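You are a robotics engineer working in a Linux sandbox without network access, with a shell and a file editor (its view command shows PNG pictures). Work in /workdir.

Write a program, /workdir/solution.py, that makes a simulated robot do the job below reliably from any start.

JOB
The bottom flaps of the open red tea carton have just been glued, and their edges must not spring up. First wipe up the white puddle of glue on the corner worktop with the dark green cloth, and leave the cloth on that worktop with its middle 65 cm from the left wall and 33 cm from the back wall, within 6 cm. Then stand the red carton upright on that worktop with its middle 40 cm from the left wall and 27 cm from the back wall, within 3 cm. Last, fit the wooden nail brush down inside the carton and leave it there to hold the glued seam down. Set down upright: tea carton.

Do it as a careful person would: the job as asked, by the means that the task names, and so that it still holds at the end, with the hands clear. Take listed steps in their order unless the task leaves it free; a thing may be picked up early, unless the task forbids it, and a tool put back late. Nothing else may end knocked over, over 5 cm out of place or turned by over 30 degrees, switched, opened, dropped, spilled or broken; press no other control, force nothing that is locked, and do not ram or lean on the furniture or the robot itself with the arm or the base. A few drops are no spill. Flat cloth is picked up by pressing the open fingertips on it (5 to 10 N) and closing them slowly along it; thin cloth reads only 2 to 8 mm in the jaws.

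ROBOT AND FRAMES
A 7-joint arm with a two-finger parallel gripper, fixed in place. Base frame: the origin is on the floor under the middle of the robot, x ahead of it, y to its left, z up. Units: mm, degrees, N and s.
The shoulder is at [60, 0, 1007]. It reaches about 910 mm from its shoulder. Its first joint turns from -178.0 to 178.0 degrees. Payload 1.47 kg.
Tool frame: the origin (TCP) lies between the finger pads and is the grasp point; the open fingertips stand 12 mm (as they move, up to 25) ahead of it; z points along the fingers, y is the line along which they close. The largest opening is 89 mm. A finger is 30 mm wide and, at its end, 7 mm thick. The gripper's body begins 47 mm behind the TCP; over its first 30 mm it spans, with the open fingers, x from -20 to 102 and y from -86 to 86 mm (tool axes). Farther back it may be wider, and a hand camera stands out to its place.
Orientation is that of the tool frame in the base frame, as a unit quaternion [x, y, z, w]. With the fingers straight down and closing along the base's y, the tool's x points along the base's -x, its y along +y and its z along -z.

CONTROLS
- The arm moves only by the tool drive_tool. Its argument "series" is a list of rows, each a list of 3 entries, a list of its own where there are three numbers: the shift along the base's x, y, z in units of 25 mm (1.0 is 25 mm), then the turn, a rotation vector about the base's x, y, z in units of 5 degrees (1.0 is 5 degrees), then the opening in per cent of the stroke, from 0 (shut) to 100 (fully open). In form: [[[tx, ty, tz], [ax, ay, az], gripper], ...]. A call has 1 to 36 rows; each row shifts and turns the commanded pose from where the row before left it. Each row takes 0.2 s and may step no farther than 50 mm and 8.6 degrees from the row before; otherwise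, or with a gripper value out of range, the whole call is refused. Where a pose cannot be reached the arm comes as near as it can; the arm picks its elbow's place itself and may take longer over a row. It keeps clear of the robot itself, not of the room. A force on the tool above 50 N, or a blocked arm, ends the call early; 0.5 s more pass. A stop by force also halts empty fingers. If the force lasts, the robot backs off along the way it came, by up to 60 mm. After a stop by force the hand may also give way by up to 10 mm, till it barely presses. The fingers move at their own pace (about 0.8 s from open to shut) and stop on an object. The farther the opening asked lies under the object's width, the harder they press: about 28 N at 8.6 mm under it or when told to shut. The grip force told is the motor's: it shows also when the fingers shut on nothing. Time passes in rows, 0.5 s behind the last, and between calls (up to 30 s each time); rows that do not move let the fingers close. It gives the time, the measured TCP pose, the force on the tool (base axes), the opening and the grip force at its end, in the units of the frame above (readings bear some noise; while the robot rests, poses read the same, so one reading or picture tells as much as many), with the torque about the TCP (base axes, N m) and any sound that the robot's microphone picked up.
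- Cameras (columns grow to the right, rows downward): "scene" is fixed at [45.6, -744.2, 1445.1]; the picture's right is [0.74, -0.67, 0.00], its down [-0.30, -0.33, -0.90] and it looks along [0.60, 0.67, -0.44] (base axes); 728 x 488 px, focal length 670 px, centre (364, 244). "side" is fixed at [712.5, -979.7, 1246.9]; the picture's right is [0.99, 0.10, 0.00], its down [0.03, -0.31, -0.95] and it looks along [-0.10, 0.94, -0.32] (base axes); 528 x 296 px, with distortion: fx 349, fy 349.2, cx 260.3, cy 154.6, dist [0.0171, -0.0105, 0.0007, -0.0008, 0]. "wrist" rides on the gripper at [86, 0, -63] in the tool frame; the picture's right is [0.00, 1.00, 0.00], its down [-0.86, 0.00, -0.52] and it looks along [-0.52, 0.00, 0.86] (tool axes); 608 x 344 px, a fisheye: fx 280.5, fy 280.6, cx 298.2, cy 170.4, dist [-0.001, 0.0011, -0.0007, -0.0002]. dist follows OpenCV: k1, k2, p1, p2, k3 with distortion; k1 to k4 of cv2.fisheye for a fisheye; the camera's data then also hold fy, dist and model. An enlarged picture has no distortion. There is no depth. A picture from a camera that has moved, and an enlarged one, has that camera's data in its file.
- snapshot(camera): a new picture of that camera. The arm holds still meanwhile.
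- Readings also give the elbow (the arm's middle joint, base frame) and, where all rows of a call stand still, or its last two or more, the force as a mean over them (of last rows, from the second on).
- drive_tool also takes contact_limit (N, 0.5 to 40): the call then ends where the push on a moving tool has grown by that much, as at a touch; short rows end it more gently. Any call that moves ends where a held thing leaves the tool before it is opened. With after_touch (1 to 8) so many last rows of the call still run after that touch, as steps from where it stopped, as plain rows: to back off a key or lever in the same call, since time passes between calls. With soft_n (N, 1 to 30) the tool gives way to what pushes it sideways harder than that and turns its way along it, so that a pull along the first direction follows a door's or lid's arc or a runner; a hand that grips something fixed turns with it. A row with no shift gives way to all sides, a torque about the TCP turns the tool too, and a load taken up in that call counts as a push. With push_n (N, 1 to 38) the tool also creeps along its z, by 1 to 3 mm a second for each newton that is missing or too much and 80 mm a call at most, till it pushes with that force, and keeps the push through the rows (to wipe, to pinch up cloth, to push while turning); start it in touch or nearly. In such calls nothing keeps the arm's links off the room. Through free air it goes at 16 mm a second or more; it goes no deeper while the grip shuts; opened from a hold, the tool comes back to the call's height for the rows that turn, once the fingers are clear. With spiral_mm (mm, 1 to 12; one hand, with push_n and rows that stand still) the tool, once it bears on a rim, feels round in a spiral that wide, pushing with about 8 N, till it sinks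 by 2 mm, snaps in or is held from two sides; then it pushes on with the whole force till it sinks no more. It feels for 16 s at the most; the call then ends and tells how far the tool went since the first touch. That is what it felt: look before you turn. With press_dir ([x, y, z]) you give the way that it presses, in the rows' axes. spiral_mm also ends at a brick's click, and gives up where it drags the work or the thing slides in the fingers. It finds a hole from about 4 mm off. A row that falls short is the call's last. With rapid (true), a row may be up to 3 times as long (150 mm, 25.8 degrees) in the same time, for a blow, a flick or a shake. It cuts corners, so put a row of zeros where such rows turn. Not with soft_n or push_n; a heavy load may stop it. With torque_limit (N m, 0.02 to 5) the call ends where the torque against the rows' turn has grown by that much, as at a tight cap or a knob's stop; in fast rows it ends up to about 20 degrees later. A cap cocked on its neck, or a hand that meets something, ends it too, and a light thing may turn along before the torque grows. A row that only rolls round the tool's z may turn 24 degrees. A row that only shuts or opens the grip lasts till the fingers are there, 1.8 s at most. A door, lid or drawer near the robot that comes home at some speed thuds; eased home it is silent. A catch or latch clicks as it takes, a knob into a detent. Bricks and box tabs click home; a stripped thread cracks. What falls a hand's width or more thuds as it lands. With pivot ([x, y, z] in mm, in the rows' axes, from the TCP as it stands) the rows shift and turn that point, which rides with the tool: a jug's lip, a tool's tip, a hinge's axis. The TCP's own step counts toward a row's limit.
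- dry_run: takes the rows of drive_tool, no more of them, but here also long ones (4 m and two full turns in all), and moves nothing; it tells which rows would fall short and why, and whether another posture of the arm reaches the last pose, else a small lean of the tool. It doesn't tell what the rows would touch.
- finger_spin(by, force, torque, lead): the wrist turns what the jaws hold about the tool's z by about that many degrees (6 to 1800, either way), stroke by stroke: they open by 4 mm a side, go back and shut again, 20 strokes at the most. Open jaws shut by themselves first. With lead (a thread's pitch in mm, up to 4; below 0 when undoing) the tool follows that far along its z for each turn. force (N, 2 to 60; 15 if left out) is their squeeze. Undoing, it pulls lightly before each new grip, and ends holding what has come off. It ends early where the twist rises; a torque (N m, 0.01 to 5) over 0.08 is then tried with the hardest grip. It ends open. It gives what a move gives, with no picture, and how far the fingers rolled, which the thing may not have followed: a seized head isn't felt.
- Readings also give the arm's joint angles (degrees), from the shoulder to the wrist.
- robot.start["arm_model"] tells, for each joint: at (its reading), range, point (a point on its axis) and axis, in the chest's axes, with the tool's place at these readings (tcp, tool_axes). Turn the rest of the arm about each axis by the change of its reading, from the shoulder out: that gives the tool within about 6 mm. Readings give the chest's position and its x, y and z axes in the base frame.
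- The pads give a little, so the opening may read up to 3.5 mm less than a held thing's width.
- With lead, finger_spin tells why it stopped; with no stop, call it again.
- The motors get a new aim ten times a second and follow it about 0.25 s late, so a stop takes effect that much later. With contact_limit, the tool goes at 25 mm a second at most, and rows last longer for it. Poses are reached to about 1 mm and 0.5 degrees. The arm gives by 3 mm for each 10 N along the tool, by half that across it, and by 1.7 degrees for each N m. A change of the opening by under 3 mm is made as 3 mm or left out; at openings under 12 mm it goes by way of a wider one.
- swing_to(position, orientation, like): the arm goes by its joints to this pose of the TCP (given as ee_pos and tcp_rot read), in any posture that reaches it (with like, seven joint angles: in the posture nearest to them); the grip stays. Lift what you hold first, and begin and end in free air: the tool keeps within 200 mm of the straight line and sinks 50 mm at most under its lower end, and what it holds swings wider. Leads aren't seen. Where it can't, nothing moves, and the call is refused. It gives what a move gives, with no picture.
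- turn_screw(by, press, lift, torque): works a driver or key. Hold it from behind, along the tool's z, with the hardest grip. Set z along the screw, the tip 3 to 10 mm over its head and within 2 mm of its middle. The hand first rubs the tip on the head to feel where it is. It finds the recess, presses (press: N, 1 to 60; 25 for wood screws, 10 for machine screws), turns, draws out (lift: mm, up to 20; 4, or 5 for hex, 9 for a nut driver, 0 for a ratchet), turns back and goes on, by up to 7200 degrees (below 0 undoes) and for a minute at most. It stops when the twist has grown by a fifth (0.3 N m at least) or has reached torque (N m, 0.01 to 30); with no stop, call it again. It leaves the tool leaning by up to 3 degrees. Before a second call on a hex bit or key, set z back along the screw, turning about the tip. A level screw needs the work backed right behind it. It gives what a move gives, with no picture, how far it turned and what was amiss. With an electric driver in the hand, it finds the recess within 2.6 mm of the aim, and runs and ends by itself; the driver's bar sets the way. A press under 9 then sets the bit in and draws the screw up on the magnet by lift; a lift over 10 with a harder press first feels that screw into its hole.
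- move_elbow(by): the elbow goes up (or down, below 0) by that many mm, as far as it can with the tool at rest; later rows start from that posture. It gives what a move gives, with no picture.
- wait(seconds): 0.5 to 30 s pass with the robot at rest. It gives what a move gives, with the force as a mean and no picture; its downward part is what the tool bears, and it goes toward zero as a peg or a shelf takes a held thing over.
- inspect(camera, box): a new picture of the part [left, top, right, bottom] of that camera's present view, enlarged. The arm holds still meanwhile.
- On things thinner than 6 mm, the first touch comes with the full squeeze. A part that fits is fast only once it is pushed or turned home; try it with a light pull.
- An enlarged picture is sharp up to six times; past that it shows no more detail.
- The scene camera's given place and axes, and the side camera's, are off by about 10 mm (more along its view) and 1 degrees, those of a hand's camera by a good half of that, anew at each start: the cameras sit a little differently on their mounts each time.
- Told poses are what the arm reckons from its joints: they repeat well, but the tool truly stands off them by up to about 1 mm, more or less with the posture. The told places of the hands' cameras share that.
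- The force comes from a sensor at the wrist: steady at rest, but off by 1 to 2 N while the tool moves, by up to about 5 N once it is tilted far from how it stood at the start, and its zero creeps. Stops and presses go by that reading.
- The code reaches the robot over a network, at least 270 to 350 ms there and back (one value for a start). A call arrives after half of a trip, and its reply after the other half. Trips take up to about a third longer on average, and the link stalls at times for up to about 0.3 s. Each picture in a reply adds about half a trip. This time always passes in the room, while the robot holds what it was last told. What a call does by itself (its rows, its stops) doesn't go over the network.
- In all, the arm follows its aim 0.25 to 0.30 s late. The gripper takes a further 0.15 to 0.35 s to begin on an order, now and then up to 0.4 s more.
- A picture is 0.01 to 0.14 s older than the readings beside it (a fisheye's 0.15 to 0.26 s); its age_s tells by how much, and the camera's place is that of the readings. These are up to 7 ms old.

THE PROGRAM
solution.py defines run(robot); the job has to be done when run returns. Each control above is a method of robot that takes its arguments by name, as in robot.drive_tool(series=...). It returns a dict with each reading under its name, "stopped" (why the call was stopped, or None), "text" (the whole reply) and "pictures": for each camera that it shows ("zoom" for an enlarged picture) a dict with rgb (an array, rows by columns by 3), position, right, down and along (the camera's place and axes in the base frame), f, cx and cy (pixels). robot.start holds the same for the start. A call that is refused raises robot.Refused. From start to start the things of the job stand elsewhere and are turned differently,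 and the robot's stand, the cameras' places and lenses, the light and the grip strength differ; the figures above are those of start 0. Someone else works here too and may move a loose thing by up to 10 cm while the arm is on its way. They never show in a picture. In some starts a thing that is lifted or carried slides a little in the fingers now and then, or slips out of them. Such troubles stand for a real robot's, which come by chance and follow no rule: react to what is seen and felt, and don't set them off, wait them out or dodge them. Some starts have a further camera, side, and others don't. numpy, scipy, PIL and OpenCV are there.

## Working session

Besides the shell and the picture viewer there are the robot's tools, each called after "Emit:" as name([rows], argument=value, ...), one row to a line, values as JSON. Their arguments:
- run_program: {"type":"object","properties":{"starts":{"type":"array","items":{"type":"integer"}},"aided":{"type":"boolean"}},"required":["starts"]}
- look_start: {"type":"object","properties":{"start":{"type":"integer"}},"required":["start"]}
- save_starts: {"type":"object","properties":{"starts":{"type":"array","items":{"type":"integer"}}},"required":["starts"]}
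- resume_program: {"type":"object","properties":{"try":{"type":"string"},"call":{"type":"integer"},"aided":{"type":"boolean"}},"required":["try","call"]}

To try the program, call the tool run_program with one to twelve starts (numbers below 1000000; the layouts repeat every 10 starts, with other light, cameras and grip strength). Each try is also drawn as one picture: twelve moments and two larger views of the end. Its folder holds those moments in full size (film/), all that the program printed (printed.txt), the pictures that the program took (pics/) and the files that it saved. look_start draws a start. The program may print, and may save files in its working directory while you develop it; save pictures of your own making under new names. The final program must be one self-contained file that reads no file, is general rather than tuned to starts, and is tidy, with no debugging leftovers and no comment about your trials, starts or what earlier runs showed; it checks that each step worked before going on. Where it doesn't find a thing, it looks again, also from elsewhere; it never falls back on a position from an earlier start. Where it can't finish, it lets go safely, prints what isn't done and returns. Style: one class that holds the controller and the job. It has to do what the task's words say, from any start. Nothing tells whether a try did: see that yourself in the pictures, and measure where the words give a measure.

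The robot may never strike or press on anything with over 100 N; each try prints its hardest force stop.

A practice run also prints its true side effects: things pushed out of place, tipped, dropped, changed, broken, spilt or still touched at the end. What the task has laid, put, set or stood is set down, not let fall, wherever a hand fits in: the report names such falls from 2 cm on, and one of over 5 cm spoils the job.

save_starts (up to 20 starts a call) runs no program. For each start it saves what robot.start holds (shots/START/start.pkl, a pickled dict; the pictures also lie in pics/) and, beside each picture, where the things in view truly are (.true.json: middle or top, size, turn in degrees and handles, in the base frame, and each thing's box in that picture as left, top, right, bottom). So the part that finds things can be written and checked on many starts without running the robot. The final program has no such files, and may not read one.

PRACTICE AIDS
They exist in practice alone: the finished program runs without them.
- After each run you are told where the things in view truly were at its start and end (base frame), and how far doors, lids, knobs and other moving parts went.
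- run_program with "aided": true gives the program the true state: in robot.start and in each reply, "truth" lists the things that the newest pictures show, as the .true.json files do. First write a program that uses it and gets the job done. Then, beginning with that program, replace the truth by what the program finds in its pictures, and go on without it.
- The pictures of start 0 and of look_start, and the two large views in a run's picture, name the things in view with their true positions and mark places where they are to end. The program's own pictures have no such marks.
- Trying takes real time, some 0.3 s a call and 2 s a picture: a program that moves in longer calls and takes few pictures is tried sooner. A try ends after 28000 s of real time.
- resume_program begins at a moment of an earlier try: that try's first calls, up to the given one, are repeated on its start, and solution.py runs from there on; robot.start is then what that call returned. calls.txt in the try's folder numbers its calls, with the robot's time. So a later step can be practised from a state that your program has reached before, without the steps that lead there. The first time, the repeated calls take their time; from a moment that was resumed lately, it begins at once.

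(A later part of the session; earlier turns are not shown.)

Emit:
run_program(starts=[40,41,42,43,44,45,46,47,48,49])

```text
start 40: the program ran to its end; ended at 259 s after 91 calls; force stops 0; side effects: none; picture: runs/027_start40/film.png
truly, at the start (base frame, mm): dark green cloth middle [552.0, 113.0, 863.0], its own corners [[598.0, 173.0, 855.0], [588.0, 162.0, 861.0], [612.0, 145.0, 855.0], [555.0, 180.0, 864.0]], 29% lying open; corner worktop top [675.0, -35.0, 850.0], turned -90.0 degrees; tea box middle [735.0, 176.0, 889.0], turned -90.0 degrees; nail brush middle [583.0, 296.0, 867.0], turned 21.0 degrees
truly, at the end (base frame, mm): dark green cloth middle [575.0, -258.0, 868.0], its own corners [[622.0, -246.0, 853.0], [608.0, -205.0, 853.0], [631.0, -222.0, 856.0], [585.0, -233.0, 853.0]], 23% lying open; corner worktop top [675.0, -35.0, 850.0], turned -90.0 degrees; tea box middle [634.0, -6.0, 889.0], turned -90.0 degrees; nail brush middle [631.0, -25.0, 870.0], turned 83.0 degrees; right black switch middle [889.0, 13.0, 999.0], turned to -6.0 degrees (shut -6.0, open 6.0); left black switch middle [889.0, 37.0, 999.0], turned to -6.0 degrees (shut -6.0, open 6.0); baking paper box middle [820.0, 150.0, 874.0], turned -90.0 degrees
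truly, parts that move: right black switch turns from -6 (shut) to 6 (open) degrees: -6 at the start, -6 to -6 on the way, -6 at the end; left black switch turns from -6 (shut) to 6 (open) degrees: -6 at the start, -6 to -6 on the way, -6 at the end; night light switch turns from -8 (shut) to 8 (open) degrees: -8 at the start, -8 to -8 on the way, -8 at the end
The job is done.

start 41: the program ran to its end; ended at 278 s after 102 calls; force stops 0; side effects: none; picture: runs/027_start41/film.png
truly, at the start (base frame, mm): dark green cloth middle [311.0, 470.0, 863.0], its own corners [[300.0, 545.0, 855.0], [301.0, 531.0, 861.0], [330.0, 536.0, 855.0], [265.0, 520.0, 864.0]], 29% lying open; corner worktop top [502.0, 453.0, 850.0], turned -45.0 degrees; tea box middle [410.0, 536.0, 889.0], turned -45.0 degrees; nail brush middle [179.0, 630.0, 867.0], turned -99.0 degrees
truly, at the end (base frame, mm): dark green cloth middle [592.0, 227.0, 868.0], its own corners [[549.0, 229.0, 853.0], [541.0, 245.0, 853.0], [553.0, 259.0, 854.0], [537.0, 210.0, 853.0]], 23% lying open; corner worktop top [502.0, 453.0, 850.0], turned -45.0 degrees; tea box middle [449.0, 439.0, 889.0], turned -44.0 degrees; nail brush middle [463.0, 427.0, 870.0], turned -43.0 degrees; right black switch middle [619.0, 638.0, 999.0], turned to -6.0 degrees (shut -6.0, open 6.0); left black switch middle [602.0, 655.0, 999.0], turned to -6.0 degrees (shut -6.0, open 6.0); baking paper box middle [486.0, 674.0, 874.0], turned -45.0 degrees
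truly, parts that move: right black switch turns from -6 (shut) to 6 (open) degrees: -6 at the start, -6 to -6 on the way, -6 at the end; left black switch turns from -6 (shut) to 6 (open) degrees: -6 at the start, -6 to -6 on the way, -6 at the end; night light switch turns from -8 (shut) to 8 (open) degrees: -8 at the start, -8 to -8 on the way, -8 at the end
The job is done.

start 42: the program ran to its end; ended at 250 s after 89 calls; force stops 0; side effects: none; picture: runs/027_start42/film.png
truly, at the start (base frame, mm): dark green cloth middle [311.0, 400.0, 863.0], its own corners [[300.0, 474.0, 855.0], [301.0, 460.0, 861.0], [330.0, 465.0, 855.0], [265.0, 449.0, 864.0]], 29% lying open; corner worktop top [502.0, 382.0, 850.0], turned -45.0 degrees; tea box middle [311.0, 624.0, 889.0], turned -45.0 degrees; nail brush middle [208.0, 496.0, 867.0], turned 141.0 degrees
truly, at the end (base frame, mm): dark green cloth middle [588.0, 158.0, 869.0], its own corners [[614.0, 205.0, 854.0], [578.0, 217.0, 857.0], [604.0, 223.0, 866.0], [540.0, 193.0, 854.0]], 23% lying open; corner worktop top [502.0, 382.0, 850.0], turned -45.0 degrees; tea box middle [451.0, 376.0, 889.0], turned -44.0 degrees; nail brush middle [466.0, 364.0, 870.0], turned 136.0 degrees; right black switch middle [619.0, 567.0, 999.0], turned to -6.0 degrees (shut -6.0, open 6.0); left black switch middle [602.0, 584.0, 999.0], turned to -6.0 degrees (shut -6.0, open 6.0); baking paper box middle [468.0, 621.0, 874.0], turned -45.0 degrees
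truly, parts that move: right black switch turns from -6 (shut) to 6 (open) degrees: -6 at the start, -6 to -6 on the way, -6 at the end; left black switch turns from -6 (shut) to 6 (open) degrees: -6 at the start, -6 to -6 on the way, -6 at the end; night light switch turns from -8 (shut) to 8 (open) degrees: -8 at the start, -8 to -8 on the way, -8 at the end
The job is done.

start 43: the program ran to its end; ended at 264 s after 93 calls; force stops 0; side effects: none; picture: runs/027_start43/film.png
truly, at the start (base frame, mm): dark green cloth middle [275.0, 435.0, 863.0], its own corners [[265.0, 510.0, 855.0], [265.0, 495.0, 861.0], [295.0, 501.0, 855.0], [230.0, 485.0, 864.0]], 29% lying open; corner worktop top [467.0, 417.0, 850.0], turned -45.0 degrees; tea box middle [384.0, 591.0, 889.0], turned -45.0 degrees; nail brush middle [241.0, 735.0, 867.0], turned -31.0 degrees
truly, at the end (base frame, mm): dark green cloth middle [549.0, 192.0, 870.0], its own corners [[574.0, 236.0, 854.0], [539.0, 250.0, 854.0], [564.0, 256.0, 862.0], [501.0, 226.0, 855.0]], 22% lying open; corner worktop top [467.0, 417.0, 850.0], turned -45.0 degrees; tea box middle [414.0, 413.0, 889.0], turned -45.0 degrees; nail brush middle [417.0, 400.0, 870.0], turned -46.0 degrees; right black switch middle [584.0, 603.0, 999.0], turned to -6.0 degrees (shut -6.0, open 6.0); left black switch middle [567.0, 620.0, 999.0], turned to -6.0 degrees (shut -6.0, open 6.0); baking paper box middle [454.0, 634.0, 874.0], turned -45.0 degrees
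truly, parts that move: right black switch turns from -6 (shut) to 6 (open) degrees: -6 at the start, -6 to -6 on the way, -6 at the end; left black switch turns from -6 (shut) to 6 (open) degrees: -6 at the start, -6 to -6 on the way, -6 at the end; night light switch turns from -8 (shut) to 8 (open) degrees: -8 at the start, -8 to -8 on the way, -8 at the end
The job is done.

start 44: the program ran to its end; ended at 348 s after 122 calls; force stops 0; side effects: none; picture: runs/027_start44/film.png
truly, at the start (base frame, mm): dark green cloth middle [205.0, 506.0, 863.0], its own corners [[194.0, 580.0, 855.0], [195.0, 566.0, 861.0], [224.0, 571.0, 855.0], [159.0, 555.0, 864.0]], 29% lying open; corner worktop top [396.0, 488.0, 850.0], turned -45.0 degrees; tea box middle [115.0, 706.0, 889.0], turned -45.0 degrees; nail brush middle [63.0, 610.0, 867.0], turned -10.0 degrees
truly, at the end (base frame, mm): dark green cloth middle [478.0, 265.0, 869.0], its own corners [[501.0, 306.0, 854.0], [462.0, 324.0, 853.0], [489.0, 331.0, 860.0], [425.0, 296.0, 855.0]], 23% lying open; corner worktop top [396.0, 488.0, 850.0], turned -45.0 degrees; tea box middle [343.0, 482.0, 889.0], turned -45.0 degrees; nail brush middle [359.0, 471.0, 870.0], turned 136.0 degrees; right black switch middle [513.0, 673.0, 999.0], turned to -6.0 degrees (shut -6.0, open 6.0); night light switch middle [757.0, 382.0, 996.0], turned to -8.0 degrees (shut -8.0, open 8.0); left black switch middle [496.0, 690.0, 999.0], turned to -6.0 degrees (shut -6.0, open 6.0); night light middle [777.0, 402.0, 1020.0], turned -45.0 degrees; bottle top middle [693.0, 85.0, 857.0], turned -45.0 degrees
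truly, parts that move: night light switch turns from -8 (shut) to 8 (open) degrees: -8 at the start, -8 to -8 on the way, -8 at the end; right black switch turns from -6 (shut) to 6 (open) degrees: -6 at the start, -6 to -6 on the way, -6 at the end; left black switch turns from -6 (shut) to 6 (open) degrees: -6 at the start, -6 to -6 on the way, -6 at the end
The job is done.

start 45: the program ran to its end; ended at 270 s after 94 calls; force stops 0; side effects: none; picture: runs/027_start45/film.png
truly, at the start (base frame, mm): dark green cloth middle [435.0, -275.0, 863.0], its own corners [[510.0, -265.0, 855.0], [495.0, -266.0, 861.0], [501.0, -295.0, 855.0], [485.0, -230.0, 864.0]], 29% lying open; corner worktop top [417.0, -467.0, 850.0], turned -135.0 degrees; tea box middle [673.0, -293.0, 889.0], turned -135.0 degrees; nail brush middle [562.0, -211.0, 867.0], turned 23.0 degrees
truly, at the end (base frame, mm): dark green cloth middle [192.0, -550.0, 869.0], its own corners [[235.0, -576.0, 853.0], [250.0, -538.0, 853.0], [257.0, -563.0, 861.0], [226.0, -500.0, 855.0]], 23% lying open; corner worktop top [417.0, -467.0, 850.0], turned -135.0 degrees; tea box middle [411.0, -414.0, 889.0], turned -134.0 degrees; nail brush middle [402.0, -429.0, 870.0], turned 46.0 degrees; baking paper box middle [658.0, -431.0, 874.0], turned -135.0 degrees; left black switch middle [620.0, -567.0, 999.0], turned to -6.0 degrees (shut -6.0, open 6.0); right black switch middle [603.0, -584.0, 999.0], turned to -6.0 degrees (shut -6.0, open 6.0)
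truly, parts that move: left black switch turns from -6 (shut) to 6 (open) degrees: -6 at the start, -6 to -6 on the way, -6 at the end; right black switch turns from -6 (shut) to 6 (open) degrees: -6 at the start, -6 to -6 on the way, -6 at the end; night light switch turns from -8 (shut) to 8 (open) degrees: -8 at the start, -8 to -8 on the way, -8 at the end
The job is done.

start 46: the program ran to its end; ended at 262 s after 90 calls; force stops 0; side effects: none; picture: runs/027_start46/film.png
truly, at the start (base frame, mm): dark green cloth middle [204.0, 506.0, 863.0], its own corners [[194.0, 580.0, 855.0], [195.0, 566.0, 861.0], [224.0, 571.0, 855.0], [159.0, 555.0, 864.0]], 29% lying open; corner worktop top [396.0, 488.0, 850.0], turned -45.0 degrees; tea box middle [213.0, 808.0, 889.0], turned -45.0 degrees; nail brush middle [282.0, 620.0, 867.0], turned -44.0 degrees
truly, at the end (base frame, mm): dark green cloth middle [480.0, 265.0, 870.0], its own corners [[506.0, 308.0, 853.0], [470.0, 322.0, 855.0], [496.0, 329.0, 863.0], [432.0, 298.0, 854.0]], 23% lying open; corner worktop top [396.0, 488.0, 850.0], turned -45.0 degrees; tea box middle [341.0, 485.0, 889.0], turned -45.0 degrees; nail brush middle [353.0, 474.0, 870.0], turned -46.0 degrees; right black switch middle [513.0, 673.0, 999.0], turned to -6.0 degrees (shut -6.0, open 6.0); night light switch middle [757.0, 382.0, 996.0], turned to -8.0 degrees (shut -8.0, open 8.0); left black switch middle [496.0, 690.0, 999.0], turned to -6.0 degrees (shut -6.0, open 6.0); night light middle [777.0, 402.0, 1020.0], turned -45.0 degrees; bottle top middle [693.0, 85.0, 857.0], turned -45.0 degrees
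truly, parts that move: night light switch turns from -8 (shut) to 8 (open) degrees: -8 at the start, -8 to -8 on the way, -8 at the end; right black switch turns from -6 (shut) to 6 (open) degrees: -6 at the start, -6 to -6 on the way, -6 at the end; left black switch turns from -6 (shut) to 6 (open) degrees: -6 at the start, -6 to -6 on the way, -6 at the end
The job is done.

start 47: the program ran to its end; ended at 263 s after 96 calls; force stops 0; side effects: none; picture: runs/027_start47/film.png
truly, at the start (base frame, mm): dark green cloth middle [275.0, 506.0, 863.0], its own corners [[265.0, 581.0, 855.0], [265.0, 566.0, 861.0], [295.0, 571.0, 855.0], [230.0, 555.0, 864.0]], 29% lying open; corner worktop top [466.0, 488.0, 850.0], turned -45.0 degrees; tea box middle [436.0, 634.0, 889.0], turned -45.0 degrees; nail brush middle [169.0, 610.0, 867.0], turned -3.0 degrees; spray bottle trigger middle [630.0, -234.0, 1075.0], turned to -0.0 degrees (shut 0.0, open 20.0)
truly, at the end (base frame, mm): dark green cloth middle [557.0, 259.0, 871.0], its own corners [[580.0, 309.0, 853.0], [550.0, 315.0, 858.0], [575.0, 322.0, 869.0], [515.0, 293.0, 854.0]], 21% lying open; corner worktop top [466.0, 488.0, 850.0], turned -45.0 degrees; tea box middle [416.0, 480.0, 889.0], turned -44.0 degrees; nail brush middle [420.0, 469.0, 870.0], turned -51.0 degrees; right black switch middle [584.0, 673.0, 999.0], turned to -6.0 degrees (shut -6.0, open 6.0); left black switch middle [567.0, 690.0, 999.0], turned to -6.0 degrees (shut -6.0, open 6.0); night light switch middle [827.0, 382.0, 996.0], turned to -8.0 degrees (shut -8.0, open 8.0)
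truly, parts that move: spray bottle trigger turns from 0 (shut) to 20 (open) degrees: -0 at the start, -0 to -0 on the way, -0 at the end; right black switch turns from -6 (shut) to 6 (open) degrees: -6 at the start, -6 to -6 on the way, -6 at the end; left black switch turns from -6 (shut) to 6 (open) degrees: -6 at the start, -6 to -6 on the way, -6 at the end; night light switch turns from -8 (shut) to 8 (open) degrees: -8 at the start, -8 to -8 on the way, -8 at the end
The job is done.

start 48: the program ran to its end; ended at 274 s after 95 calls; force stops 0; side effects: none; picture: runs/027_start48/film.png
truly, at the start (base frame, mm): dark green cloth middle [275.0, 506.0, 863.0], its own corners [[265.0, 581.0, 855.0], [265.0, 566.0, 861.0], [295.0, 571.0, 855.0], [230.0, 555.0, 864.0]], 29% lying open; corner worktop top [466.0, 488.0, 850.0], turned -45.0 degrees; tea box middle [238.0, 722.0, 889.0], turned -45.0 degrees; nail brush middle [179.0, 635.0, 867.0], turned -169.0 degrees
truly, at the end (base frame, mm): dark green cloth middle [554.0, 264.0, 869.0], its own corners [[582.0, 309.0, 853.0], [541.0, 322.0, 853.0], [568.0, 328.0, 860.0], [543.0, 288.0, 853.0]], 22% lying open; corner worktop top [466.0, 488.0, 850.0], turned -45.0 degrees; tea box middle [417.0, 481.0, 889.0], turned -44.0 degrees; nail brush middle [428.0, 476.0, 870.0], turned -44.0 degrees; right black switch middle [584.0, 673.0, 999.0], turned to -6.0 degrees (shut -6.0, open 6.0); left black switch middle [567.0, 690.0, 999.0], turned to -6.0 degrees (shut -6.0, open 6.0); baking paper box middle [431.0, 728.0, 874.0], turned -45.0 degrees; night light switch middle [827.0, 382.0, 996.0], turned to -8.0 degrees (shut -8.0, open 8.0)
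truly, parts that move: right black switch turns from -6 (shut) to 6 (open) degrees: -6 at the start, -6 to -6 on the way, -6 at the end; left black switch turns from -6 (shut) to 6 (open) degrees: -6 at the start, -6 to -6 on the way, -6 at the end; night light switch turns from -8 (shut) to 8 (open) degrees: -8 at the start, -8 to -8 on the way, -8 at the end
The job is done.

start 49: the program ran to its end; ended at 282 s after 99 calls; force stops 0; side effects: none; picture: runs/027_start49/film.png
truly, at the start (base frame, mm): dark green cloth middle [452.0, 163.0, 863.0], its own corners [[498.0, 223.0, 855.0], [488.0, 212.0, 861.0], [512.0, 195.0, 855.0], [455.0, 230.0, 864.0]], 29% lying open; corner worktop top [575.0, 15.0, 850.0], turned -90.0 degrees; tea box middle [613.0, 236.0, 889.0], turned -90.0 degrees; nail brush middle [481.0, 369.0, 867.0], turned 114.0 degrees
truly, at the end (base frame, mm): dark green cloth middle [477.0, -203.0, 870.0], its own corners [[524.0, -188.0, 855.0], [510.0, -154.0, 854.0], [532.0, -167.0, 860.0], [468.0, -146.0, 854.0]], 22% lying open; corner worktop top [575.0, 15.0, 850.0], turned -90.0 degrees; tea box middle [535.0, 47.0, 889.0], turned -89.0 degrees; nail brush middle [538.0, 28.0, 870.0], turned 91.0 degrees; right black switch middle [789.0, 63.0, 999.0], turned to -6.0 degrees (shut -6.0, open 6.0); left black switch middle [789.0, 87.0, 999.0], turned to -6.0 degrees (shut -6.0, open 6.0); baking paper box middle [720.0, 194.0, 874.0], turned -90.0 degrees
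truly, parts that move: right black switch turns from -6 (shut) to 6 (open) degrees: -6 at the start, -6 to -6 on the way, -6 at the end; left black switch turns from -6 (shut) to 6 (open) degrees: -6 at the start, -6 to -6 on the way, -6 at the end; night light switch turns from -8 (shut) to 8 (open) degrees: -8 at the start, -8 to -8 on the way, -8 at the end
The job is done.
```

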